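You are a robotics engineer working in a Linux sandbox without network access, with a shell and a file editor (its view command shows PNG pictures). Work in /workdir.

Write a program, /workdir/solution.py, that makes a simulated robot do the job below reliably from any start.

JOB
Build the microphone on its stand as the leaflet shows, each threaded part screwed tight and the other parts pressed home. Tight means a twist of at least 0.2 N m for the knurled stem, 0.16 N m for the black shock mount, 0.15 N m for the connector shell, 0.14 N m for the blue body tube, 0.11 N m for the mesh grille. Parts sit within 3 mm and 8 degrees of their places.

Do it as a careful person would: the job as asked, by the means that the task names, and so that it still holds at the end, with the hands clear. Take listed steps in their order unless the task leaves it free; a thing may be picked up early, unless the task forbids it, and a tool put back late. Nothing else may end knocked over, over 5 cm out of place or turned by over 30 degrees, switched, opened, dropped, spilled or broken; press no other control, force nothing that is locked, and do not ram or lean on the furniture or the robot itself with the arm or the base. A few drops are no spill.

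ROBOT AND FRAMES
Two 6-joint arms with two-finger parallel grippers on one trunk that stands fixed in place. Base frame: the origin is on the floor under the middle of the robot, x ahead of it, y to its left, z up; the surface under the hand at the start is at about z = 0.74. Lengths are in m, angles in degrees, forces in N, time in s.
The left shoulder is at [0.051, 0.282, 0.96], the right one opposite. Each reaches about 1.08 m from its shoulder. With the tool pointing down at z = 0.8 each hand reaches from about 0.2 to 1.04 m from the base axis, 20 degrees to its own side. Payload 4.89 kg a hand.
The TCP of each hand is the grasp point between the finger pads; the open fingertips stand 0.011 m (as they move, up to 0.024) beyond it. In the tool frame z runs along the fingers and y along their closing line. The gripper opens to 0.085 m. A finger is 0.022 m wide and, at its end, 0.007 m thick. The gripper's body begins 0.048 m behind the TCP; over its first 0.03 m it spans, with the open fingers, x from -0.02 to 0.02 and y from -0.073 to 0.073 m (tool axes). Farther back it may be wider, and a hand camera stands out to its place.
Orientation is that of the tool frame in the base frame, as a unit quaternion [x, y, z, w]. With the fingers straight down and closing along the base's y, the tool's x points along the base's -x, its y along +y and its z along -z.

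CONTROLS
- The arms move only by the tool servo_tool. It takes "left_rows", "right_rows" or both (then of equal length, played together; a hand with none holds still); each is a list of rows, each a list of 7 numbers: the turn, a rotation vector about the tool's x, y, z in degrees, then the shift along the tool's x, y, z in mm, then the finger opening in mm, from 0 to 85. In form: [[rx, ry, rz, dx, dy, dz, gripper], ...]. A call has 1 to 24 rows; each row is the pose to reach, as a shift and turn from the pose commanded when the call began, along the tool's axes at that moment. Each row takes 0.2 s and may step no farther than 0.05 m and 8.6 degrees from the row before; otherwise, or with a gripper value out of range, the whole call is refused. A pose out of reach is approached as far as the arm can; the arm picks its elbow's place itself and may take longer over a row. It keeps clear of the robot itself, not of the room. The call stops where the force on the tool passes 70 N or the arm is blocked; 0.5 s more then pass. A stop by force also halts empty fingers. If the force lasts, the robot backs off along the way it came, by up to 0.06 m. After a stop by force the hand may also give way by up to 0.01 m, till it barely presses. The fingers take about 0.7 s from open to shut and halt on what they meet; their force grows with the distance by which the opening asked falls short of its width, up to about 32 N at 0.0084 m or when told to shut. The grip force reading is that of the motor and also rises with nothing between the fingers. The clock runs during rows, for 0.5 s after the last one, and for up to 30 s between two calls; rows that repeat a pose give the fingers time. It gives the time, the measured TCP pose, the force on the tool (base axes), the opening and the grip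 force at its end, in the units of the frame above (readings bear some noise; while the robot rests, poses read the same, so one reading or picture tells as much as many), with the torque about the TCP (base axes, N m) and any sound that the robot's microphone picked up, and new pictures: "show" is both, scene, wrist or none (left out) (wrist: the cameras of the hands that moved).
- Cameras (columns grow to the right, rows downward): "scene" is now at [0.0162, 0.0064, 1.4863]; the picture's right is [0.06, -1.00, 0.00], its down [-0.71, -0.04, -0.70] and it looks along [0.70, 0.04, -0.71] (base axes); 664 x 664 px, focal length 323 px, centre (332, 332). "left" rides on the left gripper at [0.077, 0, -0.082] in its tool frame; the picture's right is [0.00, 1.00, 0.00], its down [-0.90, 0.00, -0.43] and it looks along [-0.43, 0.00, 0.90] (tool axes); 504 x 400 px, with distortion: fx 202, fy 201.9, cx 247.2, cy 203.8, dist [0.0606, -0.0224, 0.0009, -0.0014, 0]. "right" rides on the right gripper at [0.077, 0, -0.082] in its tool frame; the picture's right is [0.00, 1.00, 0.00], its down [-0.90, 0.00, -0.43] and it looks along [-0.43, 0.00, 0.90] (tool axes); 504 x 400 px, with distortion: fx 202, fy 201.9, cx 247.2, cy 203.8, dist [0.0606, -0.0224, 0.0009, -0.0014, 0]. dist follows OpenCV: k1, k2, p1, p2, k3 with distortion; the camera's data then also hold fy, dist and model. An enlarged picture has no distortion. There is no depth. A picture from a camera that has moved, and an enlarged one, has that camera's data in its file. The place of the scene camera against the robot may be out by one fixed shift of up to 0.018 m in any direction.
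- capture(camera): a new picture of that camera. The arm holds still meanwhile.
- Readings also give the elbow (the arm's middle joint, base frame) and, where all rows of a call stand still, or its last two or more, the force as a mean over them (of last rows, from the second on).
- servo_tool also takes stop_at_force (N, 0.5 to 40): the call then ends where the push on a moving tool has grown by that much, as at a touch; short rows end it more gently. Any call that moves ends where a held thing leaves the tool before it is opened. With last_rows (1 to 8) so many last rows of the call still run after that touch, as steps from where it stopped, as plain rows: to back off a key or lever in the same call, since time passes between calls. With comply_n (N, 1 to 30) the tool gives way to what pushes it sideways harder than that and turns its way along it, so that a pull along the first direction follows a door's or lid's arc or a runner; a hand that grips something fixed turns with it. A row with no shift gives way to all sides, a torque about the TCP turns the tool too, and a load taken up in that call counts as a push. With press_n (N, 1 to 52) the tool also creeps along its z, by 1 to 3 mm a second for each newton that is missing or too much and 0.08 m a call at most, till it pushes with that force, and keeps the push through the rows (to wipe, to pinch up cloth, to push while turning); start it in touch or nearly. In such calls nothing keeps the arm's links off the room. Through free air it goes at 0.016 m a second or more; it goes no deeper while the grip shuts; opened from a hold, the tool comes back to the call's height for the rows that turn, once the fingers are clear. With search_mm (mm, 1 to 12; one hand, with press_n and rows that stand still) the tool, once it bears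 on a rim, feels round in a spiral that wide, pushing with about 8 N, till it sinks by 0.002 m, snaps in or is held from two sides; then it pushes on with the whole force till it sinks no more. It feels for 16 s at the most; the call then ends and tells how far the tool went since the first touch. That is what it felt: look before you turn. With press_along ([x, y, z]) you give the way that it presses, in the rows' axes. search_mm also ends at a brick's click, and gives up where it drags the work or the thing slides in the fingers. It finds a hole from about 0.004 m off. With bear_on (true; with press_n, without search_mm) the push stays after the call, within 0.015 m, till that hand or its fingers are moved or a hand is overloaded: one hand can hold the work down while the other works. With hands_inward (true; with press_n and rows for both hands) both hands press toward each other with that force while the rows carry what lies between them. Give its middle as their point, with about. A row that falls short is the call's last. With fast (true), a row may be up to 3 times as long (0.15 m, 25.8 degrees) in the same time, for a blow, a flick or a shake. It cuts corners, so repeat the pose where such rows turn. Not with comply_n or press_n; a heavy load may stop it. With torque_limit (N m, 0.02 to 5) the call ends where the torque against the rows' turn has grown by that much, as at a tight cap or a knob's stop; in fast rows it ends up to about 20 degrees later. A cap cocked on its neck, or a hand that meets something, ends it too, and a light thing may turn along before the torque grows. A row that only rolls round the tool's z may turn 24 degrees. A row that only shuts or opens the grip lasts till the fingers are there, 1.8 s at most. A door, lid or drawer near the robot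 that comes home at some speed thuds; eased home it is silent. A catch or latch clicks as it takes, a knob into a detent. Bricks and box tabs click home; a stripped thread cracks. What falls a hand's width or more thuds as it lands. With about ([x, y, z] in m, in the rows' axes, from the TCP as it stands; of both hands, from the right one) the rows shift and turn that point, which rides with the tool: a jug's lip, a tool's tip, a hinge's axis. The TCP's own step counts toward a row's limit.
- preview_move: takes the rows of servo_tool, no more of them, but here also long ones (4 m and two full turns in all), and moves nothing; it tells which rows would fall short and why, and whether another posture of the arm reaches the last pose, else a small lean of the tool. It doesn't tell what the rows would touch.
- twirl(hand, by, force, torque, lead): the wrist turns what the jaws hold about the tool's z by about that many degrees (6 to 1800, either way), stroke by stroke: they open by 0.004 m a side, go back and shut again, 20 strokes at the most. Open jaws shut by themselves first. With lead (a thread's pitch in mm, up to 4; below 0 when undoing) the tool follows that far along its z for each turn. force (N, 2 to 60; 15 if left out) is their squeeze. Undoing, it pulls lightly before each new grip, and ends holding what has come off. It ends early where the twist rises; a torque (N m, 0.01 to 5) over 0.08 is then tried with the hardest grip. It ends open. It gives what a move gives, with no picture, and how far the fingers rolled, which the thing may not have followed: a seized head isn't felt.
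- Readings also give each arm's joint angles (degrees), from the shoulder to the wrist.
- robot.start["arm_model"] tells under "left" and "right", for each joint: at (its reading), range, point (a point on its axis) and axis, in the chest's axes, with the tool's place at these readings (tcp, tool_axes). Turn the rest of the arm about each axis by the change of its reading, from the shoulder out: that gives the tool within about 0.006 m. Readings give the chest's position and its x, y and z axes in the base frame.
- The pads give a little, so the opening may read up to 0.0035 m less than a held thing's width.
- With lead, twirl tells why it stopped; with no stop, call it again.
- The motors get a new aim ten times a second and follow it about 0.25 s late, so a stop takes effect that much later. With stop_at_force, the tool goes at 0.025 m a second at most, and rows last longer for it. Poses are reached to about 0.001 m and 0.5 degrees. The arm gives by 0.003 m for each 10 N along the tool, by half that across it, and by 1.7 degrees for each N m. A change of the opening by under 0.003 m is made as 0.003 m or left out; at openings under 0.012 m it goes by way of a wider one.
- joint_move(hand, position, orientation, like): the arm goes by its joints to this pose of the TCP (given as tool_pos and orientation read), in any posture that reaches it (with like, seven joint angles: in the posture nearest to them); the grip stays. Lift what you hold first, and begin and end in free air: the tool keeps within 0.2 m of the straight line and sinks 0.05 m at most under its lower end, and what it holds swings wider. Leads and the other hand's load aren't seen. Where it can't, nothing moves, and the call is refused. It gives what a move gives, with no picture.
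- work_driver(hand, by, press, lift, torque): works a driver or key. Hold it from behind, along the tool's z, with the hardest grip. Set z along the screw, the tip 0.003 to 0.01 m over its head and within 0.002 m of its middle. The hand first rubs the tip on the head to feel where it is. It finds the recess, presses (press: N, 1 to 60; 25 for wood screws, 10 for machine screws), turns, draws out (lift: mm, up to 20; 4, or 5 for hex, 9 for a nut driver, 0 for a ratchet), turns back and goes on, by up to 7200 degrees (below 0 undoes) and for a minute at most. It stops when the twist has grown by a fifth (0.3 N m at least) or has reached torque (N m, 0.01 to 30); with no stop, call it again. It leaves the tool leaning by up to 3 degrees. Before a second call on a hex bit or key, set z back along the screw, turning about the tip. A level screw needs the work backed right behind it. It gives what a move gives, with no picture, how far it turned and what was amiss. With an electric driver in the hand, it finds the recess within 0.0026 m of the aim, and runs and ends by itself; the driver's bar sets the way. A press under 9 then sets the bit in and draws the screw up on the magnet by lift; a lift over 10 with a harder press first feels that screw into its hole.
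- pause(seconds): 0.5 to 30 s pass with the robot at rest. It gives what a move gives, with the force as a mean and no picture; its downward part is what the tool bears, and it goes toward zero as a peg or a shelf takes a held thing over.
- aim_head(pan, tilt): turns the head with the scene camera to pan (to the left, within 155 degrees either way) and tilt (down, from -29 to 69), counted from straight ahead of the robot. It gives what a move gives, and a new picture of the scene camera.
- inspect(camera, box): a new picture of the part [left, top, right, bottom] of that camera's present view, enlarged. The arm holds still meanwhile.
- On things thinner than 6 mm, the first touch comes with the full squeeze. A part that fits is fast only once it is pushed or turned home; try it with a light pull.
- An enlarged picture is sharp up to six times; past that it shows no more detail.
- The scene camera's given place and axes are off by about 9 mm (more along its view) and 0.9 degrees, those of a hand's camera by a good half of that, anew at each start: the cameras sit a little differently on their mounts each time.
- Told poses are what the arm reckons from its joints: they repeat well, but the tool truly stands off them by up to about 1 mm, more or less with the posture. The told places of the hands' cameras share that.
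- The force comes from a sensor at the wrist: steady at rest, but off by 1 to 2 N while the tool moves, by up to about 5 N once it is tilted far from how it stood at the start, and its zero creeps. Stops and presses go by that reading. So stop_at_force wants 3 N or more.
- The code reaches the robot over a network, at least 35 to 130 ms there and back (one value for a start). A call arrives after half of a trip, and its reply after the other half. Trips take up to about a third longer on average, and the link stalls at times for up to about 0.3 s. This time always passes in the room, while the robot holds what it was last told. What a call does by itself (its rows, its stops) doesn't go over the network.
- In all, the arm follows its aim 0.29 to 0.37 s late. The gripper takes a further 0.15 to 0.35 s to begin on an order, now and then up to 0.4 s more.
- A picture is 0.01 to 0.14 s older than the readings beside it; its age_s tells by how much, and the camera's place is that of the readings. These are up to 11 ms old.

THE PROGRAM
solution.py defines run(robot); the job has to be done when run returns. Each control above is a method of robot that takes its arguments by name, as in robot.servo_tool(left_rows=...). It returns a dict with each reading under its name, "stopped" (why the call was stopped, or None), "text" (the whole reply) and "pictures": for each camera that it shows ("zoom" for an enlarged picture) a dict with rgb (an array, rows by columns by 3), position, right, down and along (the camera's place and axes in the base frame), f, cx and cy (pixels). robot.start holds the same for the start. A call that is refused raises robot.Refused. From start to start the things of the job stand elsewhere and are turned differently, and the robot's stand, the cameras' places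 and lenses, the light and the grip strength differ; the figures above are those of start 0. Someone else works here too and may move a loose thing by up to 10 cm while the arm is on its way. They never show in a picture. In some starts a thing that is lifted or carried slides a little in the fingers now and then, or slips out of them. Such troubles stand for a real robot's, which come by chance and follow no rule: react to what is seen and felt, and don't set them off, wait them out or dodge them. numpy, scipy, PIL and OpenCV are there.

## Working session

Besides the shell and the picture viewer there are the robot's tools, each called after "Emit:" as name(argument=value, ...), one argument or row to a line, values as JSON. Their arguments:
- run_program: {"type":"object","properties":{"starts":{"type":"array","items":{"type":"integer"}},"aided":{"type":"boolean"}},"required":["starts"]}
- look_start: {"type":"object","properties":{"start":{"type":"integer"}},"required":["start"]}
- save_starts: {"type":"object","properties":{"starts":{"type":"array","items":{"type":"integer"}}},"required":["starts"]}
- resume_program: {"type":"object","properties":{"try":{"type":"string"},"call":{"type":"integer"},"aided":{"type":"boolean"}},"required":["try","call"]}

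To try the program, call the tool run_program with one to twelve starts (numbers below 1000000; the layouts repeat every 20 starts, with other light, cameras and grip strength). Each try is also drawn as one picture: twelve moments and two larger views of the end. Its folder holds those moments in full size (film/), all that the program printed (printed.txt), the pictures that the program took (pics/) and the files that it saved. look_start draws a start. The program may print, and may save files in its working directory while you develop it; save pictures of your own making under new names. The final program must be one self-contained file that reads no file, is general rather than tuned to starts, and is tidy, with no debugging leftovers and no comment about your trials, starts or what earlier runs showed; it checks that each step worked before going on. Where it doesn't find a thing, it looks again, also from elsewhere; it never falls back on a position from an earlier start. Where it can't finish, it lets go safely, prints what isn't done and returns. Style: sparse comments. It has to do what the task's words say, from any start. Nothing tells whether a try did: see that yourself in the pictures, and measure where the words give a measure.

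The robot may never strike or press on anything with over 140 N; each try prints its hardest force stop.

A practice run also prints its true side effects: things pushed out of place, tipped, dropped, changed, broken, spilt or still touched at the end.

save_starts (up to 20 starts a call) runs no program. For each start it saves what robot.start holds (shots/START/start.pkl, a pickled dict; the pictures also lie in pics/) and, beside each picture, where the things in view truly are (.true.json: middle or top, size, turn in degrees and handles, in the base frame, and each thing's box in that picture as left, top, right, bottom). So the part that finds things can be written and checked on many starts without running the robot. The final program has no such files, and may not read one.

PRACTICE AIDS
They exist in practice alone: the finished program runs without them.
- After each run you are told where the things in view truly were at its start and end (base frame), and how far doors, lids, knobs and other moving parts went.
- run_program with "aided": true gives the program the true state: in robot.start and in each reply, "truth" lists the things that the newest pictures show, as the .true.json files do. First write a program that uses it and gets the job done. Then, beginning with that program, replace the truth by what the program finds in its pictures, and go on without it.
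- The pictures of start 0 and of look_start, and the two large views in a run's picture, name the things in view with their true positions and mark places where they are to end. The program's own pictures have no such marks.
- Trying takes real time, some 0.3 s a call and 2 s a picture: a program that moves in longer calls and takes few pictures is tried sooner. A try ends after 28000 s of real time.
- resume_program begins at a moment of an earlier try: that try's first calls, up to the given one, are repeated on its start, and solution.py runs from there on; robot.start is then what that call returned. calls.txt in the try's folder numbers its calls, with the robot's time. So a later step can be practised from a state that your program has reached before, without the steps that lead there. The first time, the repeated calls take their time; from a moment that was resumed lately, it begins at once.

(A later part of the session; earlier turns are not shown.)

```bash
cd /workdir; cat src/d_parts.py src/f_hand.py
```

```text
# ---------------------------------------------------------------- the things of the job

TABLE = 0.74
BOARD = TABLE + 0.012
BOARD_HALF = np.array([0.4, 0.265])
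HOLDER = np.array([300, -190])
SOCKET = 62
POP = "pop screen"
LEAFLET = pose([0, 0.141, 0.134], turn(EX, -30))

# Heights of the part's bottom over the board in mm: when home, when set on loosely, when it has surely entered,
# and when it misses and meets the rim. Then the grasp from above: closing line, width and fingertip height in mm.
# Then the push that gets it to enter and the one that gets it home (N), or the twist that makes it tight (N m).
Joint = namedtuple("Joint", "name seat rest inside rim line width tips nudge push twist keyed", defaults=(0, 0, 0, False))
JOINTS = [
    Joint("damper", 21, 21, 38, 41, None, 42, 1.8, nudge=8, push=14),
    Joint("stem", 30.5, 33.5, 38, 41, None, 26, 7, twist=0.42),
    Joint("mount", 58.7, 61.7, 65, 68, None, 55, 21, twist=0.45),
    Joint("shell", 74, 77, 86, 89, None, 48, 16, twist=0.5),
    Joint("transformer", 109.3, 117, 114, 117, None, 34, 3, nudge=20, push=26, keyed=True),
    Joint("circuit board", 125.7, 133, 130, 133, EY, 2, 35, nudge=20, push=26, keyed=True),
    Joint("tube", 102, 105, 106.8, 108.5, None, 47.8, 58, twist=0.36),
    Joint("deck", 183, 184.5, 186.5, 188.5, None, 22, 9.8, push=26),
    Joint("capsule", 203, 211, 208, 211, EY, 9, 18, nudge=13, push=20, keyed=True),
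    Joint("grille", 181.5, 184.5, 187.2, 192.3, None, 50.3, 45, twist=0.3),
    Joint(POP, 23, 24.5, 32, 35.7, EY, 11.6, 228, push=20, keyed=True),
]

# Mean and spread of red over blue, green over both, and brightness, as logarithms against the board's mat.
COLOURS = {
    "mat": ((0, 0, -0.05), (0.14, 0.05, 0.3)), "shade": ((-0.25, 0.06, -0.55), (0.16, 0.05, 0.3)),
    "wood": ((0.7, 0.02, 0), (0.2, 0.05, 0.35)),
    "black": ((-0.08, 0.08, -1.5), (0.22, 0.12, 0.5)), "dark": ((0, 0.14, -1.0), (0.22, 0.07, 0.45)),
    "steel": ((0.1, 0.05, -0.5), (0.33, 0.07, 0.45)), "cream": ((0.45, 0, 0.3), (0.22, 0.06, 0.4)),
    "gold": ((1.25, 0.29, -0.8), (0.45, 0.11, 0.5)), "copper": ((1.55, 0.06, -0.6), (0.5, 0.08, 0.45)),
    "red": ((1.5, -0.5, -0.7), (0.4, 0.12, 0.5)), "green": ((-0.1, 0.7, -0.7), (0.3, 0.22, 0.4)),
    "blue": ((-1.1, 0.06, -0.9), (0.3, 0.12, 0.35)),
}

PIECES = {
    "bench": [Box("mat", (794, 524, 1), (0, 0, -0.5)), Box("cream", (421, 3, 297), T=LEAFLET),
              Box("black", (24, 14, 15), (*HOLDER, 7.5)), rod("wood", 9, 0, 11, -270, -164),
              rod("wood", 6, 0, 10, 150, -15), rod("wood", 4, 0, 10, 142, -185), rod("wood", 4, 0, 10, 158, -185)],
    "foot": [Lathe("dark", (0, 0), (164, 0), (164, 15), (154, 21), (0, 21)), rod("steel", 8.7, 21, 41),
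             *slotted("dark", (24, 16, 15.2), (15, 6.6), (0, -SOCKET, 28.6))],
    "damper": [Lathe("red", (11.2, 0), (42, 0), (42, 9.2), (11.2, 9.2), (11.2, 0))],
    "stem": [Lathe("steel", (0, 12), (10.5, 12), (10.5, 0), (26, 0), (26, 27), (24.2, 28), (0, 28)),
             rod("steel", 9.3, 28, 38)],
    "mount": [Lathe("black", (0, 12), (55, 12), (55, 30.4), (49.5, 30.4), (49.5, 14.4), (0, 14.4)),
              Lathe("steel", (79, 10.5), (90.5, 10.5)), rod("black", 24, 0, 12)],
    "shell": [Lathe("steel", (0, 0), (48, 0), (48, 26.7), (45.7, 27.9), (0, 27.9)),
              Lathe("gold", (40.2, 27.9), (38.2, 35), (6, 35), (6, 42.8), (0, 42.8))],
    "transformer": [rod("copper", 34, 0, 15.4), *(rod("gold", 4, 15.4, 24.5, x) for x in (-8, 8))],
    "circuit board": [Box("dark", (28, 11, 10), (0, 0, 5)), Box("green", (30, 2, 39), (0, 0, 29.5)),
                      *(Box("red", (8.5, 3.5, 11), (7 * s, 2.75 * s, 20)) for s in (-1, 1)),
                      *(Box("dark", (9, 1.5, 8), (-6 * s, 1.75 * s, 20)) for s in (-1, 1))],
    "tube": [Lathe("blue", (41, 79), (41, 0), (47.8, 0), (47.8, 79), (43.7, 79)),
             Lathe("gold", (43.7, 79), (43.7, 86.8), (41, 86.8), (41, 79))],
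    "deck": [Lathe("cream", (0, 0), (40.3, 0), (40.3, 6), (44, 6), (44, 8.2), (22, 8.2), (22, 19.2), (0, 19.2)),
             rod("gold", 5.8, 19.2, 27)],
    "capsule": [rod("black", 14, 0, 11), Lathe("gold", (0, -4.5), (32, -4.5), (32, 4.5), (0, 4.5), T=facing(26)),
                *(Lathe("cream", (21.5, y), (26.5, y), T=facing(26)) for y in (-4.8, 4.8))],
    "grille": [Lathe("steel", (0, 70), (46, 70), (46, 0), (50.5, 0), (50.5, 13.6), (50.2, 71.5), (0, 71.5))],
    "blade": [Box("steel", (14, 5, 14), (0, 0, 7)), Box("black", (21, 12, 14), (0, 0, 21)), rod("black", 9.5, 28, 162)],
}
PIECES[POP] = PIECES["blade"] + [Lathe("black", (76, -5.8), (87.5, -5.8), (87.5, 5.8), (76, 5.8), (76, -5.8), T=facing(204)),
                                 Lathe("steel", (0, 0), (76, 0), T=facing(204))]

# Lines that help to tell a part, but are too dense to measure by.
MARKS = {"grille": [Lathe("steel", (50.4, z)) for z in np.arange(17, 70, 6.8)],
         "stem": [Line(26.2, angle, 2, 26) for angle in range(0, 360, 24)]}

# Parts that mirror their surroundings show less plainly than others, by so much.
FAINT = {"stem": 0.2, "grille": 0.1}

# For parts that look much the same end for end: the height of the body's middle, and edges of the upper end alone.
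ENDS = {"stem": (14, [rod("steel", 9.5, 30, 38)]), "grille": (35.75, [Lathe("steel", (50.4, z)) for z in range(60, 70)])}

# The angles from upright at which a part can rest, the likeliest first; the plainest parts come first.
STANCES = {
    "foot": (0,), POP: (90, 98, 82, 74, 66, 58, 48, 38, 28),
    "damper": (0, 90), "tube": (90, 0, 180), "transformer": (0, 90, 149),
    "deck": (0, 134), "shell": (0, 90, 151), "circuit board": (92, 76, 0), "capsule": (95, 0), "mount": (0, 180),
    "grille": (90, 0, 180), "stem": (90, 0),
}
# ---------------------------------------------------------------- moving a hand

SKIN = 3 * MM


class Hand:
    """One arm: its readings, the pose last commanded, what it holds, and moves that keep clear of the room."""

    def __init__(self, robot, name, world):
        self.robot, self.name, self.world, self.reply = robot, name, world, robot.start
        self.chain = Chain(robot.start["arm_model"][name], np.array(robot.start["chest position"]))
        self.home = pose(PARKED * self.chain.mirror, DOWN)
        centres, radii = self.chain.balls(self.chain.inverse(self.home)[0])
        self.parked = np.column_stack([np.vstack([centres, apply(self.home, HAND_OUTLINE[:, :3])]),
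                                       np.append(radii, HAND_OUTLINE[:, 3])])
        self.eye = Eye()
        self.aim, self.opening = self.pose, min(self.width, WIDEST)
        self.held = self.hold = self.imprint = self.down = self.other = None
        self.shunned = np.zeros((0, 4, 4))

    def read(self, key):
        return np.array(self.reply[f"{self.name}_{key}"])

    @property
    def pose(self):
        return pose(self.read("tool_pos"), Rotation.from_quat(self.read("orientation")).as_matrix())

    @property
    def width(self):
        return float(self.read("width"))

    @property
    def load(self):
        if self.held is None:
            return np.zeros((0, 4))
        return np.column_stack([apply(self.hold, self.held.balls[:, :3]), self.held.balls[:, 3]])

    def clearance(self, T, opening=None, ignore=(), margin=12 * MM):
        """For each pose the least distance to anything; below zero where it can't be taken."""
        opening = self.opening if opening is None else opening
        q, slack = self.chain.inverse(T)
        room = np.minimum(slack * 0.01, self.world.height(apply(T, finger_corners(opening)), 0.7 * MM).min(axis=-1))
        solids, arm = self.world.solids(ignore), self.other.parked
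        for balls, share in ((hand_balls(opening), 0.25), (None, 1), (np.vstack([finger_balls(opening), self.load]), 0)):
            ok = np.flatnonzero(room > -0.02)
            if len(ok):
                centres, radii = self.chain.balls(q[ok]) if balls is None else (apply(T[ok], balls[:, :3]), balls[:, 3])
                room[ok] = np.minimum(room[ok], self._room(centres, radii + share * margin, solids, arm))
        return room

    def _room(self, centres, radii, solids, arm):
        room = self.world.height(centres, radii).min(axis=-1)
        low, high = centres.min(axis=1) - radii.max(), centres.max(axis=1) + radii.max()

        def near(point, reach):
            return np.flatnonzero(norm(np.maximum(0, np.maximum(low - point, point - high))) < reach + 0.02)

        for solid in solids:
            if len(k := near(pos(solid.T), norm(solid.half))):
                room[k] = np.minimum(room[k], (solid.distance(centres[k]) - radii - SKIN).min(axis=-1))
        for ball in arm:
            if len(k := near(ball[:3], ball[3] + 0.01)):
                room[k] = np.minimum(room[k], (norm(centres[k] - ball[:3]) - radii - ball[3] - 0.01).min(axis=-1))
        return np.minimum(room, 0.02)

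    def effort(self, T):
        """How far the joints have to turn to reach each pose, in half turns."""
        return np.abs(self.chain.inverse(T)[0] - self.chain.inverse(self.aim)[0]).max(axis=-1) / 180

    def distrust(self, T):
        """How often something has gone wrong near each pose."""
        distance, angle = gap(T[:, None], self.shunned)
        return np.sum(np.exp(-(distance / 0.04) ** 2 - (angle / 25) ** 2), axis=-1)

    def fail(self, why):
        self.shunned = np.concatenate([self.shunned, self.aim[None]])
        self.aim = self.pose
        raise Trouble(why)

    def _arc(self, A, B):
        qa, qb = self.chain.inverse(A)[0], self.chain.inverse(B)[0]
        n = int(max(np.abs(qb - qa).max() / 2.5, gap(A, B)[0] / 0.01)) + 1
        path = self.chain.forward(qa + (qb - qa) * np.arange(1, n + 1)[:, None] / n)
        path[-1] = B
        return path

    @staticmethod
    def _line(A, B):
        distance, angle = gap(A, B)
        return between(A, B, int(max(distance / 0.01, angle / 2.5)) + 1)

    def _roll(self, A, B):
        """The straight way with the last joint turning the way round that keeps it off its limits."""
        arc = self._arc(A, B)
        return pose(pos(between(A, B, len(arc))), rot(arc))

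    def _routes(self, A, B, detours):
        yield [self._roll(A, B)]
        top = max(pos(A)[2], pos(B)[2])
        for rise in (0.0, 0.03, 0.06, 0.1, 0.15, 0.22, 0.3):
            for back_a, back_b in ((0, 0), (0.06, 0), (0, 0.06), (0.06, 0.06), (0.12, 0.12)):
                a, b = A @ pose([0, 0, -back_a]), B @ pose([0, 0, -back_b])
                a2, b2 = (shifted(T, EZ * max(0, top + rise - pos(T)[2])) for T in (a, b))
                yield [self._line(A, a), self._line(a, a2), self._roll(a2, b2), self._line(b2, b), self._line(b, B)]
        rng = np.random.default_rng(0)
        for _ in range(detours):
            a, b = (shifted(T, rng.normal(0, 0.05, 3) + EZ * rng.uniform(0.02, 0.25)) for T in (A, B))
            via = pose((pos(a) + pos(b)) / 2 + rng.normal(0, 0.08, 3) + EZ * 0.1, turn(EZ, rng.uniform(-90, 90)) @ DOWN)
            yield [self._line(A, a), self._arc(a, via), self._arc(via, b), self._line(b, B)]

    def route(self, B, narrow=True):
        """The legs of a free way to B, or None. Near its ends a way needs no more room than they have."""
        ends = np.stack([self.aim, B])
        rooms = self.clearance(ends)
        for margin, detours in ((0.014, 20), (0.002, 200))[:(rooms[1] > -0.012) * (1 + narrow)]:
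            for legs in self._routes(*ends, detours):
                path = np.concatenate(legs)
                wanted = np.full(len(path), margin)
                for T, room in zip(ends, rooms):
                    distance, angle = gap(path, T)
                    wanted = np.minimum(wanted, room - 2 * MM + 7 * margin * (distance + angle * MM))
                jumps = np.abs(np.diff(self.chain.inverse(np.concatenate([ends[:1], path]))[0], axis=0))
                if jumps.max() < 25 and all(np.all(self.clearance(path[k]) >= wanted[k])
                                            for k in (slice(None, None, 5), slice(None))):
                    return legs
        return None

    def park(self):
        if gap(self.aim, self.home)[0] > 0.01:
            self._go(self.home)

    def travel(self, T, opening=None):
        """Goes to a pose by a free way. Only one hand at a time leaves its parking place."""
        self.other.park()
        self.opening = self.opening if opening is None else opening
        self._go(T)

    def _go(self, T):
        legs = self.route(T)
        if legs is None:
            raise Trouble(f"the {self.name} hand has no free way")
        path = []
        for leg in legs:
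            paces = np.cumsum(np.where(self.clearance(leg) < 0.012, 0.6, 0.33 if self.held else 0.25)[::-1])[::-1]
            path += list(leg[np.diff(np.ceil(paces), append=0) != 0])
        self.follow(path)

    def line(self, T, step=0.02):
        self.follow(between(self.aim, T, int(gap(self.aim, T)[0] / step) + 1))

    def follow(self, path):
        """Plays poses in free air, cut into steps that the controller accepts."""
        steps, last = [], self.aim
        for T in path:
            distance, angle = gap(last, T)
            if distance > 1e-5 or angle > 0.01:
                steps += list(between(last, T, int(max(distance / 0.045, angle / 8.2)) + 1))
            last = T
        for i in range(0, len(steps), 20):
            if self.servo(steps[i:i + 20]):
                self.fail(f"the {self.name} hand was stopped: {self.reply['stopped']}")
            distance, angle = gap(self.pose, self.aim)
            if distance > 0.01 or angle > 5:
                self.fail(f"the {self.name} hand fell short")

    def servo(self, poses, **options):
        """One call of the controller; tells whether it was stopped."""
        local = inv(self.aim) @ np.array(poses)
        rows = np.column_stack([rotvec(rot(local)), pos(local) / MM, np.full(len(local), self.opening / MM)])
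        try:
            self.reply = self.robot.servo_tool(**{f"{self.name}_rows": rows.tolist()}, **options)
        except self.robot.Refused as refusal:
            self.fail(f"a move of the {self.name} hand was refused: {refusal}")
        stopped = self.reply["stopped"]
        self.aim = self.pose if stopped or "press_n" in options else poses[-1]
        if self.held and stopped and "left the tool" in stopped:
            name, self.held.hint, self.held = self.held.name, pos(self.aim), None
            self.fail(f"the {name} slipped out of the fingers")
        return bool(stopped)

    def twirl(self, degrees, lead):
        """Turns what is between the fingers until it resists; returns the angle turned and whether it resisted."""
        self.reply = self.robot.twirl(hand=self.name, by=degrees, force=10, torque=0.08, lead=lead)
        self.aim, self.opening, stopped = self.pose, min(self.width, WIDEST), self.reply["stopped"]
        if stopped and "twist" not in stopped:
            self.fail(f"the {self.name} hand could not turn the part: {stopped}")
        return abs(self.reply["fingers rolled"]), bool(stopped)

    def rest(self, seconds=0.5):
        self.reply = self.robot.pause(seconds=seconds)

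    def settle(self, T):
        """Goes straight to a pose in free air, and takes out the drift between command and reading."""
        self.line(T, 0.01)
        self.rest()
        error = pos(self.pose) - pos(T)
        self.aim = pose(pos(T) + error * (0.5 if norm(error) < MM else 1), rot(self.pose))
        self.servo([T])

    def touch(self, way, step, force=4.0):
        """Shifts by a vector until the tool meets something, and tells whether it did."""
        start, count = self.aim, int(norm(way) / step) + 1
        path = between(start, shifted(start, way), count)
        for i in range(0, count, 24):
            if self.servo(path[i:i + 24], stop_at_force=force):
                if "commanded pose now lies on the row" in self.reply["stopped"]:
                    self.aim = shifted(start, unit(way) * ((pos(self.pose) - pos(start)) @ unit(way)))
                return True
        return False

    def feel(self, T, step, force=5.0):
        """Goes straight to a pose, and tells whether something in the way stopped it twice at one place."""
        last = None
        for _ in range(4):
            if not self.touch(pos(T) - pos(self.aim), step, force):
                return False
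            if last is not None and norm(pos(self.pose) - last) < 1.5 * MM:
                break
            last, step = pos(self.pose), min(step, MM)
        return True

    def press(self, force, rows=7):
        """Pushes straight down and eases off again; tells whether something was heard to snap in."""
        snapped = False
        for push, count in ((force, rows), (2, 6)):
            self.servo([self.aim] * count, press_n=push, press_along=(-EZ @ rot(self.aim)).tolist())
            snapped |= self.heard("snap")
        return snapped

    def heard(self, sound):
        return any(line.startswith("heard") and sound in line for line in self.reply["text"].splitlines())

    def grip(self, opening):
        self.opening = float(np.clip(opening, 0, WIDEST))
        self.servo([self.aim])

    def picture(self, point, radius):
        """An enlarged view of a ball round a point."""
        self.rest()
        tool, lens = self.pose, self.robot.start["pictures"][self.name]
        x, y, z = apply(inv(tool @ CAMERA @ self.eye.fix), point[None])[0]
        r2 = (x * x + y * y) / z ** 2
        middle = np.array([x, y]) / z * (1 + lens["dist"][0] * r2 + lens["dist"][1] * r2 ** 2) * lens["f"]
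        size = np.array(lens["rgb"].shape[1::-1])
        half = np.clip(lens["f"] * radius / z * (1 + r2 / 2) / size[1], 1 / 12, 1 / 2) * size
        middle = np.clip(middle + [lens["cx"], lens["cy"]], half, size - half)
        reply = self.robot.inspect(camera=self.name, box=np.r_[middle - half, middle + half].astype(int).tolist())
        return View(reply["pictures"]["zoom"], self.eye, [(piece, tool) for piece in finger_pieces(self.width)])
```

```bash
cd /workdir; cat src/h_plan.py; cat src/c_shapes.py
```

```text
# ---------------------------------------------------------------- choosing grasps and places

# The ways to hold a part: the line along which the fingers close (None: any way across its axis),
# the width there, and the heights at which they may touch, in mm.
GRIPS = {
    "damper": [(None, 42, (4.6,))],
    "stem": [(None, 26, (14, 21)), (EZ, 38, (19,))],
    "mount": [(None, 55, (26,))],
    "shell": [(None, 48, (20,))],
    "transformer": [(None, 34, (9,))],
    "circuit board": [(EX, 30, (24, 34, 44)), (EY, 2, (43,)), (EZ, 49, (24.5,))],
    "tube": [(None, 47.8, (25, 40, 55, 70))],
    "deck": [(None, 22, (14,)), (None, 44, (7,))],
    "capsule": [(EX, 32, (26,)), (EY, 9, (26,)), (EZ, 42, (21,)),
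                *((turn(EY, angle) @ EX, 32, (26,)) for angle in (-40, -20, 20, 40))],
    "grille": [(None, 50.3, (22, 36, 50, 62)), (EZ, 71.5, (35.75,))],
    POP: [(EX, 9.5, (115, 140))],
}

# Where on the pad the part may lie: to the side and behind the fingertip in mm, and the cost of that.
PADS = [(0, 14, 0), (0, 8, 0.3), (0, 4, 0.8), (6, 5, 1), (-6, 5, 1), (8.5, 2.5, 1.6), (-8.5, 2.5, 1.6)]
APPROACH = 0.045
STEEPEST = 72
GOOD = 5

Grasp = namedtuple("Grasp", "T width opening cost")
Move = namedtuple("Move", "cost hand thing grasp goal")


def grasps(thing):
    """Batches of tool poses in the thing's frame that leave it untouched but for the pads, with their costs."""
    for line, width, heights in GRIPS[thing.name]:
        lines = turn(EZ, np.arange(0, 360, 15.0))[:, 0] if line is None else [line, -line]
        R = np.concatenate([swing(EY, y) @ turn(EY, np.arange(0, 360, 10.0)) for y in lines])
        R = R[angle_between(R[:, :, 2] @ rot(thing.T).T, -EZ) < STEEPEST]
        for height in heights:
            for x, depth, cost in PADS:
                T = pose(EZ * height * MM - R @ [x * MM, 0, fingertip(width * MM) - depth * MM], R)
                balls = np.vstack([finger_balls((width + 3) * MM), hand_balls(width * MM)])
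                free = (thing.distance(apply(T, balls[:, :3])) - balls[:, 3]).min(axis=-1) > 0.5 * MM
                slant = np.abs(axis_of(thing.T @ T[free], 1)[:, 2])
                yield T[free], width * MM, cost + 4 * slant + abs(height * MM - thing.middle[2]) / 0.03 + (line is EZ)


def grasps_from_above(thing):
    joint = next(joint for joint in JOINTS if joint.name == thing.name)
    spins = np.arange(0, 360, 15.0 if joint.line is None else 180.0)
    T = pose(EZ * (joint.tips * MM + fingertip(joint.width * MM)), turn(EZ, spins) @ DOWN)
    return [(T, joint.width * MM, 0)]


def seating_grasps(thing):
    """The grasps by which a part can go straight to its seat. The pop screen can't stand, so it may also be lying."""
    if thing.tilt < 20:
        return grasps_from_above(thing)
    batches = grasps(thing) if thing.name == POP else []
    return [(T[ok], width, costs[ok] + lean_cost(T[ok])) for T, width, costs in batches
            for ok in [(angle_between(axis_of(T), -EZ) < 65) & (axis_of(T, 0)[:, 2] < 0)]]


def passable(hand, poses, width, spare, ignore, margin=12 * MM):
    """Which of the tool poses the hand can go to, grip at and rise from."""
    ok, opening = np.arange(len(poses)), min(width + spare, WIDEST)
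    for move, gape in ((poses, opening), (poses, width), (poses @ pose([0, 0, -APPROACH]), opening),
                       (poses @ pose([0, 0, -APPROACH / 2]), opening), (shifted(poses, EZ * 0.03), width),
                       (shifted(poses, EZ * 0.065), width)):
        if len(ok):
            ok = ok[hand.clearance(move[ok], gape, ignore, margin) > 0]
    return ok


def lean_cost(T):
    return (angle_between(axis_of(T), -EZ) / 45) ** 2


def feasible(hand, thing, batches, ignore=()):
    """The grasps that the hand can take the thing by, the best first."""
    found = []
    for T, width, costs in batches:
        tools, left = thing.T @ T, np.arange(len(T))
        costs = costs + lean_cost(tools) + 0.2 * hand.effort(tools) + 2 * hand.distrust(tools)
        for spare, margin, dearer in ((0.006, 2 * MM, 3), (0.006, 12 * MM, 1), (0.012, 12 * MM, 0)):
            ok = left[passable(hand, tools[left], width, spare, (thing, *ignore), margin)]
            found += [Grasp(T[i], width, min(width + spare, WIDEST), costs[i] + dearer) for i in ok]
            left = ok
    best = {grasp.T.tobytes(): grasp for grasp in found}
    return sorted(best.values(), key=lambda grasp: grasp.cost)


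def free_spots(world, thing, count=10):
    """Places on the board with room for a hand all round, near the thing and the stand, and their costs."""
    spots = apply(world.bench.T, grid(*(BOARD_HALF - 0.035 - thing.reach / 2), 0.02))
    room = np.min([world.distance(spots + EZ * z, (thing,)) - radius
                   for z, radius in ((0.01, 0.045 + thing.reach / 2), (0.1, 0.1), (0.2, 0.14))], axis=0)
    costs = 25 * np.maximum(-room, 0) + norm(spots - thing.centre()) + 0.5 * norm(spots - pos(world.stack.T))
    costs[world.distance(spots + EZ * 0.01, (thing,)) < thing.reach + 0.008] = np.inf
    chosen = []
    while len(chosen) < count and np.isfinite(costs.min()):
        chosen.append((spots[costs.argmin()], costs.min()))
        costs[norm(spots - chosen[-1][0]) < 0.07] = np.inf
    return chosen


def fit_to_rest(rest, options):
    """Those of the grasps with which a thing can be set down in a pose, the best first."""
    usable = [grasp._replace(cost=grasp.cost + lean_cost(rest @ grasp.T)) for grasp in options
              if angle_between(axis_of(rest @ grasp.T), -EZ) < STEEPEST
              and apply(rest @ grasp.T, finger_corners(grasp.width))[:, 2].min() > 0.7 * MM]
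    balls = {width: hand_balls(width + 0.012) for width in {grasp.width for grasp in usable}}
    usable = [grasp for grasp in usable
              if np.all(apply(rest @ grasp.T, balls[grasp.width][:, :3])[:, 2] > balls[grasp.width][:, 3] + 3 * MM)]
    return sorted(usable, key=lambda grasp: grasp.cost)


def goals_for(world, thing, tilt):
    """Poses to put a thing down in, and their costs, which are high where it couldn't be taken on from there."""
    rests, spots, now = thing.resting(tilt, np.arange(0, 360, 20)), free_spots(world, thing), thing.T
    goals = np.array([shifted(rest, spot) for spot, _ in spots for rest in rests]).reshape(-1, 4, 4)
    thing.T = rests[0]
    onward = [Grasp(T, width, width, cost) for batch, width, costs in (grasps if tilt else grasps_from_above)(thing)
              for T, cost in zip(batch, np.broadcast_to(costs, len(batch)))]
    thing.T = now
    if tilt:
        onward = fit_to_rest(thing.resting(0, [0])[0], fit_to_rest(rests[0], onward))
    prospects = np.full(len(goals), 9.0)
    for grasp in onward[:12] if tilt else onward[::len(onward) // 2]:
        for hand in world.hands:
            left = np.flatnonzero(prospects > grasp.cost - onward[0].cost)
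            ok = passable(hand, goals[left] @ grasp.T, grasp.width, 0.02, (thing,), 0.02)
            prospects[left[ok]] = grasp.cost - onward[0].cost
    return goals, prospects + np.repeat([cost for _, cost in spots], len(rests))


def plan_move(hand, thing, options, goals, costs):
    """The best way to bring a thing to one of the goals with one of the grasps."""
    best = None
    ranked = fit_to_rest(shifted(goals[0], -EZ * BOARD), options) if len(goals) else []
    for grasp in ranked[:10] + ranked[10:130:4]:
        left = np.flatnonzero(grasp.cost + costs < (best.cost - 0.3 if best else np.inf))
        ok = left[passable(hand, goals[left] @ grasp.T, grasp.width, 0.012, (thing,))]
        if len(ok):
            turns = np.abs(hand.chain.inverse(goals[ok] @ grasp.T)[0] - hand.chain.inverse(thing.T @ grasp.T)[0])
            i = ok[np.argmin(costs[ok] + turns.max(axis=-1) / 360 + hand.distrust(goals[ok] @ grasp.T))]
            best = Move(grasp.cost + costs[i], hand, thing, grasp, goals[i])
    return best


def best_move(world, thing):
    """The best way to stand a thing up at a free spot, or else to lay it where it can be stood up."""
    options = [(hand, feasible(hand, thing, grasps(thing))) for hand in world.hands_for(thing.centre(), thing.seen_by)]
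    lying, moves = [tilt for tilt in STANCES[thing.name] if abs(tilt - 90) < 10 and thing.tilt > 45], []
    for tilt in [0] * (thing.name != POP) + lying if any(found for _, found in options) else []:
        goals, costs = goals_for(world, thing, tilt)
        costs += (3.5 + 3 * thing.moves) * bool(tilt)
        moves += [plan_move(hand, thing, found, goals, costs + 0.5 * rank) for rank, (hand, found) in enumerate(options)]
        if any(move and move.cost < GOOD for move in moves):
            break
    return min(filter(None, moves), key=lambda move: move.cost, default=None)


def clearing_move(world, point, spare):
    """A move that takes one of the parts nearest to a point away from it."""
    loose = [thing for thing in world.known((spare, world.stack)) if thing.name != POP]
    for thing in sorted(loose, key=lambda thing: norm(thing.centre() - point) - thing.reach + 0.05 * thing.moves)[:3]:
        if norm(thing.centre() - point) - thing.reach < 0.16 and (move := best_move(world, thing)):
            return move
    return None


def freeing_move(world, part):
    """A move of the part itself, or of a neighbour if that makes it much easier."""
    move = best_move(world, part)
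    if move is None or move.cost > 2 * GOOD:
        other = clearing_move(world, part.centre(), part)
        if other and move:
            T, other.thing.T = other.thing.T, None
            after, other.thing.T = best_move(world, part), T
            other = other if after and after.cost < move.cost - 2 else None
        move = other or move
    return move
# ---------------------------------------------------------------- what things look like

class Lathe:
    """A turned piece, given by the diameters and heights of its profile in mm."""

    def __init__(self, colour, *profile, T=np.eye(4)):
        self.colour, self.T = colour, T
        self.r, self.z = (np.array(profile, float) * [0.5 * MM, MM]).T
        self.flat = np.diff(self.z) == 0
        self.slope = np.diff(self.r) / np.where(self.flat, 1, np.diff(self.z))
        self.middle = np.array([0, 0, (self.z.min() + self.z.max()) / 2])
        self.reach = np.hypot(self.r.max(), np.ptp(self.z) / 2)

    def hit(self, eye, rays):
        """The multiple of each ray at which it first meets the piece."""
        r0, r1, z0, z1, k = self.r[:-1], self.r[1:], self.z[:-1], self.z[1:], self.slope
        dz, dd, de = rays[:, 2:], np.sum(rays[:, :2] ** 2, 1, keepdims=True), rays[:, :2] @ eye[:2, None]
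        a, b = r0 + k * (eye[2] - z0), k * dz
        A, B, C = dd - b * b, de - a * b, eye[:2] @ eye[:2] - a * a
        with np.errstate(all="ignore"):
            t = (z0 - eye[2]) / dz
            rho = np.sqrt(eye[:2] @ eye[:2] + 2 * t * de + t * t * dd)
            best = np.where(self.flat & (t > 0) & ((rho - r0) * (rho - r1) <= 0), t, np.inf)
            for sign in (-1, 1):
                t = (-B + sign * np.sqrt(B * B - A * C)) / A
                z = eye[2] + t * dz
                best = np.where(~self.flat & (t > 0) & (t < best) & ((z - z0) * (z - z1) <= 0), t, best)
        return best.min(axis=1)

    def edges(self, eye, spacing):
        """Points on the rims and the outline, with the direction of the edge at each."""
        out = []
        for r, z in sorted(set(zip(self.r, self.z))):
            n = max(8, int(2 * np.pi * r / spacing))
            ring = turn(EZ, np.arange(n) * 360 / n)
            if r > 0:
                out.append(np.hstack([ring[:, :, 0] * r + EZ * z, ring[:, :, 1]]))
        for i in np.flatnonzero(~self.flat):
            c = (self.r[i] + self.slope[i] * (eye[2] - self.z[i])) / max(norm(eye[:2]), 1e-9)
            for sign in (-1, 1) if abs(c) < 1 else ():
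                way = turn(EZ, heading(eye) + sign * np.degrees(np.arccos(c)))[:, 0]
                out.append(segment(*(way * self.r[j] + EZ * self.z[j] for j in (i, i + 1)), spacing))
        return np.vstack(out)

    def solids(self):
        rims = [(self.r[i:i + 2].max(), *self.z[i:i + 2]) for i in np.flatnonzero(np.diff(self.z) > 0)]
        return [Solid(pose([0, 0, (low + high) / 2]), [r, (high - low) / 2])
                for r, low, high in rims or [(self.r.max(), self.z[0] - MM, self.z[0] + MM)]]

    def hull(self):
        ring = turn(EZ, np.arange(0, 360, 15))[:, :, 0]
        return (ring[:, None] * self.r[:, None] + EZ * self.z[:, None]).reshape(-1, 3)


class Box:
    """A block, given by its size and its middle in mm."""

    def __init__(self, colour, size, middle=(0, 0, 0), T=np.eye(4)):
        self.colour, self.T = colour, T
        self.half, self.middle = np.array(size) * MM / 2, np.array(middle) * MM
        self.reach = norm(self.half)

    def hit(self, eye, rays):
        with np.errstate(all="ignore"):
            a, b = ((self.middle + sign * self.half - eye) / rays for sign in (-1, 1))
        near, far = np.minimum(a, b).max(axis=1), np.maximum(a, b).min(axis=1)
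        return np.where((near <= far) & (near > 0), near, np.inf)

    def edges(self, eye, spacing):
        corners = self.hull()
        return np.vstack([segment(corners[i], corners[i | bit], spacing)
                          for i in range(8) for bit in (1, 2, 4) if not i & bit])

    def solids(self):
        return [Solid(pose(self.middle), self.half)]

    def hull(self):
        return self.middle + self.half * [(x, y, z) for x in (-1, 1) for y in (-1, 1) for z in (-1, 1)]


class Line:
    """An upright line on a cylinder, given by its diameter, bearing and ends in mm."""

    def __init__(self, diameter, bearing, *heights):
        self.ends = [turn(EZ, bearing) @ [diameter / 2 * MM, 0, z * MM] for z in heights]

    def edges(self, eye, spacing):
        return segment(*self.ends, spacing)


def segment(a, b, spacing):
    n = int(norm(b - a) / spacing + 0.3)
    s = (np.arange(n)[:, None] + 0.5) / max(n, 1)
    return np.hstack([a + s * (b - a), np.tile(unit(b - a), (n, 1))])


def rod(colour, diameter, bottom, top, x=0, y=0):
    return Lathe(colour, (0, bottom), (diameter, bottom), (diameter, top), (0, top), T=pose([x * MM, y * MM, 0]))


def facing(z):
    """The frame of a disc that stands on edge at a height in mm, with its faces along y."""
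    return pose([0, 0, z * MM], turn(EX, -90))


def slotted(colour, size, slot, middle):
    """Four walls round an upright slot."""
    (a, b, h), (c, d), (x, y, z) = size, slot, middle
    return ([Box(colour, (a, (b - d) / 2, h), (x, y + s * (b + d) / 4, z)) for s in (-1, 1)]
            + [Box(colour, ((a - c) / 2, d, h), (x + s * (a + c) / 4, y, z)) for s in (-1, 1)])


def first_hit(placed, eye, rays):
    """For rays from an eye, the multiple at which each first meets one of the placed pieces, and which."""
    best, which = np.full(len(rays), np.inf), np.full(len(rays), -1)
    ways = unit(rays)
    for i, (piece, T) in enumerate(placed):
        to = pos(T) + rot(T) @ piece.middle - eye
        near = np.flatnonzero(to @ to - (ways @ to) ** 2 < piece.reach ** 2)
        if len(near):
            t = piece.hit((eye - pos(T)) @ rot(T), rays[near] @ rot(T))
            which[near[t < best[near]]] = i
            best[near] = np.minimum(best[near], t)
    return best, which
```

```bash
cd /workdir; grep -H "===== damper" runs/*/log.txt | tail -20; grep -h "pop screen" runs/05*/log.txt | grep -E "find|sight" | cut -c1-150 | head -60
```

```text
runs/041_start0/log.txt:  78   198 ===== damper cpu 59
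runs/041_start18/log.txt:  62   134 ===== damper cpu 32
runs/041_start5/log.txt:  63   147 ===== damper cpu 32
runs/041_start7/log.txt:  58   112 ===== damper cpu 27
runs/043_start25/log.txt:  60   139 ===== damper cpu 37
runs/043_start45/log.txt:  65   165 ===== damper cpu 55
runs/043_start5/log.txt:  63   154 ===== damper cpu 38
runs/045_start0/log.txt:  60   152 ===== damper cpu 50
runs/045_start18/log.txt:  62   151 ===== damper cpu 48
runs/045_start3/log.txt:  57   117 ===== damper cpu 51
runs/045_start5/log.txt:  63   163 ===== damper cpu 56
runs/050_start0/log.txt:  60   154 ===== damper cpu 51
runs/050_start18/log.txt:  62   151 ===== damper cpu 50
runs/050_start3/log.txt:  60   153 ===== damper cpu 56
runs/050_start5/log.txt:  63   164 ===== damper cpu 58
1264  2680 sight right pop screen m[0.69 0.7 ] [1.11 1.11] err [ 0.87  0.18 -1.  ] tilt 90/90 yaw 0.6
1284  2797   find pop screen 1 0.38 err [263.9  -73.84 -45.  ] tilt 90/67 yaw 89.9
1293  2827 !! in sight the pop screen is not where it was ['sight', 'lose']
1332  2969   find pop screen 1 0.61 err [  0.22  11.2  -45.  ] tilt 90/67 yaw 6.1
1339  2984 !! in sight the pop screen is not where it was ['sight', 'lose']
1376  3116   find pop screen 1 0.40 err [  0.16  10.91 -45.  ] tilt 90/67 yaw 5.9
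1383  3132 !! in sight the pop screen is not where it was ['sight', 'lose']
1242  2620   find pop screen 6 0.59 err [166.12 170.47 844.15] tilt 38/90 yaw -7.4
1245  2655   find pop screen 6 0.34 err [379.99 157.62 781.55] tilt 74/90 yaw -21.8
1248  2690   find pop screen 6 0.45 err [332.17 196.91 766.23] tilt 82/90 yaw -12.7
1253  2733   find pop screen 6 0.45 err [332.17 196.91 766.23] tilt 82/90 yaw -12.7
1259  2780   find pop screen 6 0.45 err [332.17 196.91 766.23] tilt 82/90 yaw -12.7
1263  2817   find pop screen 6 0.31 err [333.16 207.87 766.23] tilt 82/90 yaw -5.4
1268  2859   find pop screen 1 0.44 err [239.68 102.19 751.  ] tilt 90/90 yaw 66.4
1276  2880 !! in sight the pop screen is not where it was ['sight', 'lose']
1284  2891   find pop screen 6 0.56 err [167.79 174.41 844.15] tilt 38/90 yaw -19.5
1287  2926   find pop screen 6 0.50 err [331.94 197.05 766.23] tilt 82/90 yaw -12.6
1291  2963   find pop screen 6 0.50 err [331.94 197.05 766.23] tilt 82/90 yaw -12.6
1297  3008   find pop screen 6 0.50 err [331.94 197.05 766.23] tilt 82/90 yaw -12.6
1303  3053   find pop screen 6 0.36 err [332.3  207.55 766.23] tilt 82/90 yaw -5.2
1308  3095   find pop screen 6 0.50 err [331.94 197.05 766.23] tilt 82/90 yaw -12.6
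1313  3136   find pop screen 6 0.50 err [331.94 197.05 766.23] tilt 82/90 yaw -12.6
1317  3175   find pop screen 6 0.50 err [331.94 197.05 766.23] tilt 82/90 yaw -12.6
1321  3213   find pop screen 6 0.50 err [331.94 197.05 766.23] tilt 82/90 yaw -12.6
1325  3251   find pop screen 6 0.50 err [331.94 197.05 766.23] tilt 82/90 yaw -12.6
1409  3921   find pop screen 1 0.41 err [249.11 210.79 797.67] tilt 66/90 yaw -60.1
1417  3963 !! in sight the pop screen is not where it was ['sight', 'lose']
1426  3979   find pop screen 6 0.59 err [151.93 165.42 855.55] tilt 28/90 yaw -10.7
1429  4014   find pop screen 1 0.46 err [269.72 225.43 766.23] tilt 82/90 yaw 65.6
1429  4014   find pop screen 6 0.51 err [332.75 196.84 766.23] tilt 82/90 yaw -13.3
1434  4058   find pop screen 6 0.51 err [332.75 196.84 766.23] tilt 82/90 yaw -13.3
1440  4102   find pop screen 6 0.51 err [332.73 196.85 766.23] tilt 82/90 yaw -13.3
1446  4148   find pop screen 6 0.38 err [377.14 158.83 781.55] tilt 74/90 yaw -21.8
1451  4189   find pop screen 6 0.51 err [332.73 196.85 766.23] tilt 82/90 yaw -13.3
1455  4226   find pop screen 6 0.51 err [332.75 196.84 766.23] tilt 82/90 yaw -13.3
1460  4268   find pop screen 6 0.51 err [332.73 196.85 766.23] tilt 82/90 yaw -13.3
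1464  4306   find pop screen 6 0.51 err [332.73 196.85 766.23] tilt 82/90 yaw -13.3
1468  4345   find pop screen 6 0.51 err [332.73 196.85 766.23] tilt 82/90 yaw -13.3
1506  4676   find pop screen 1 0.42 err [136.55 532.64 781.55] tilt 74/90 yaw -52.9
1529  4760 !! in sight the pop screen is not where it was ['sight', 'lose']
```

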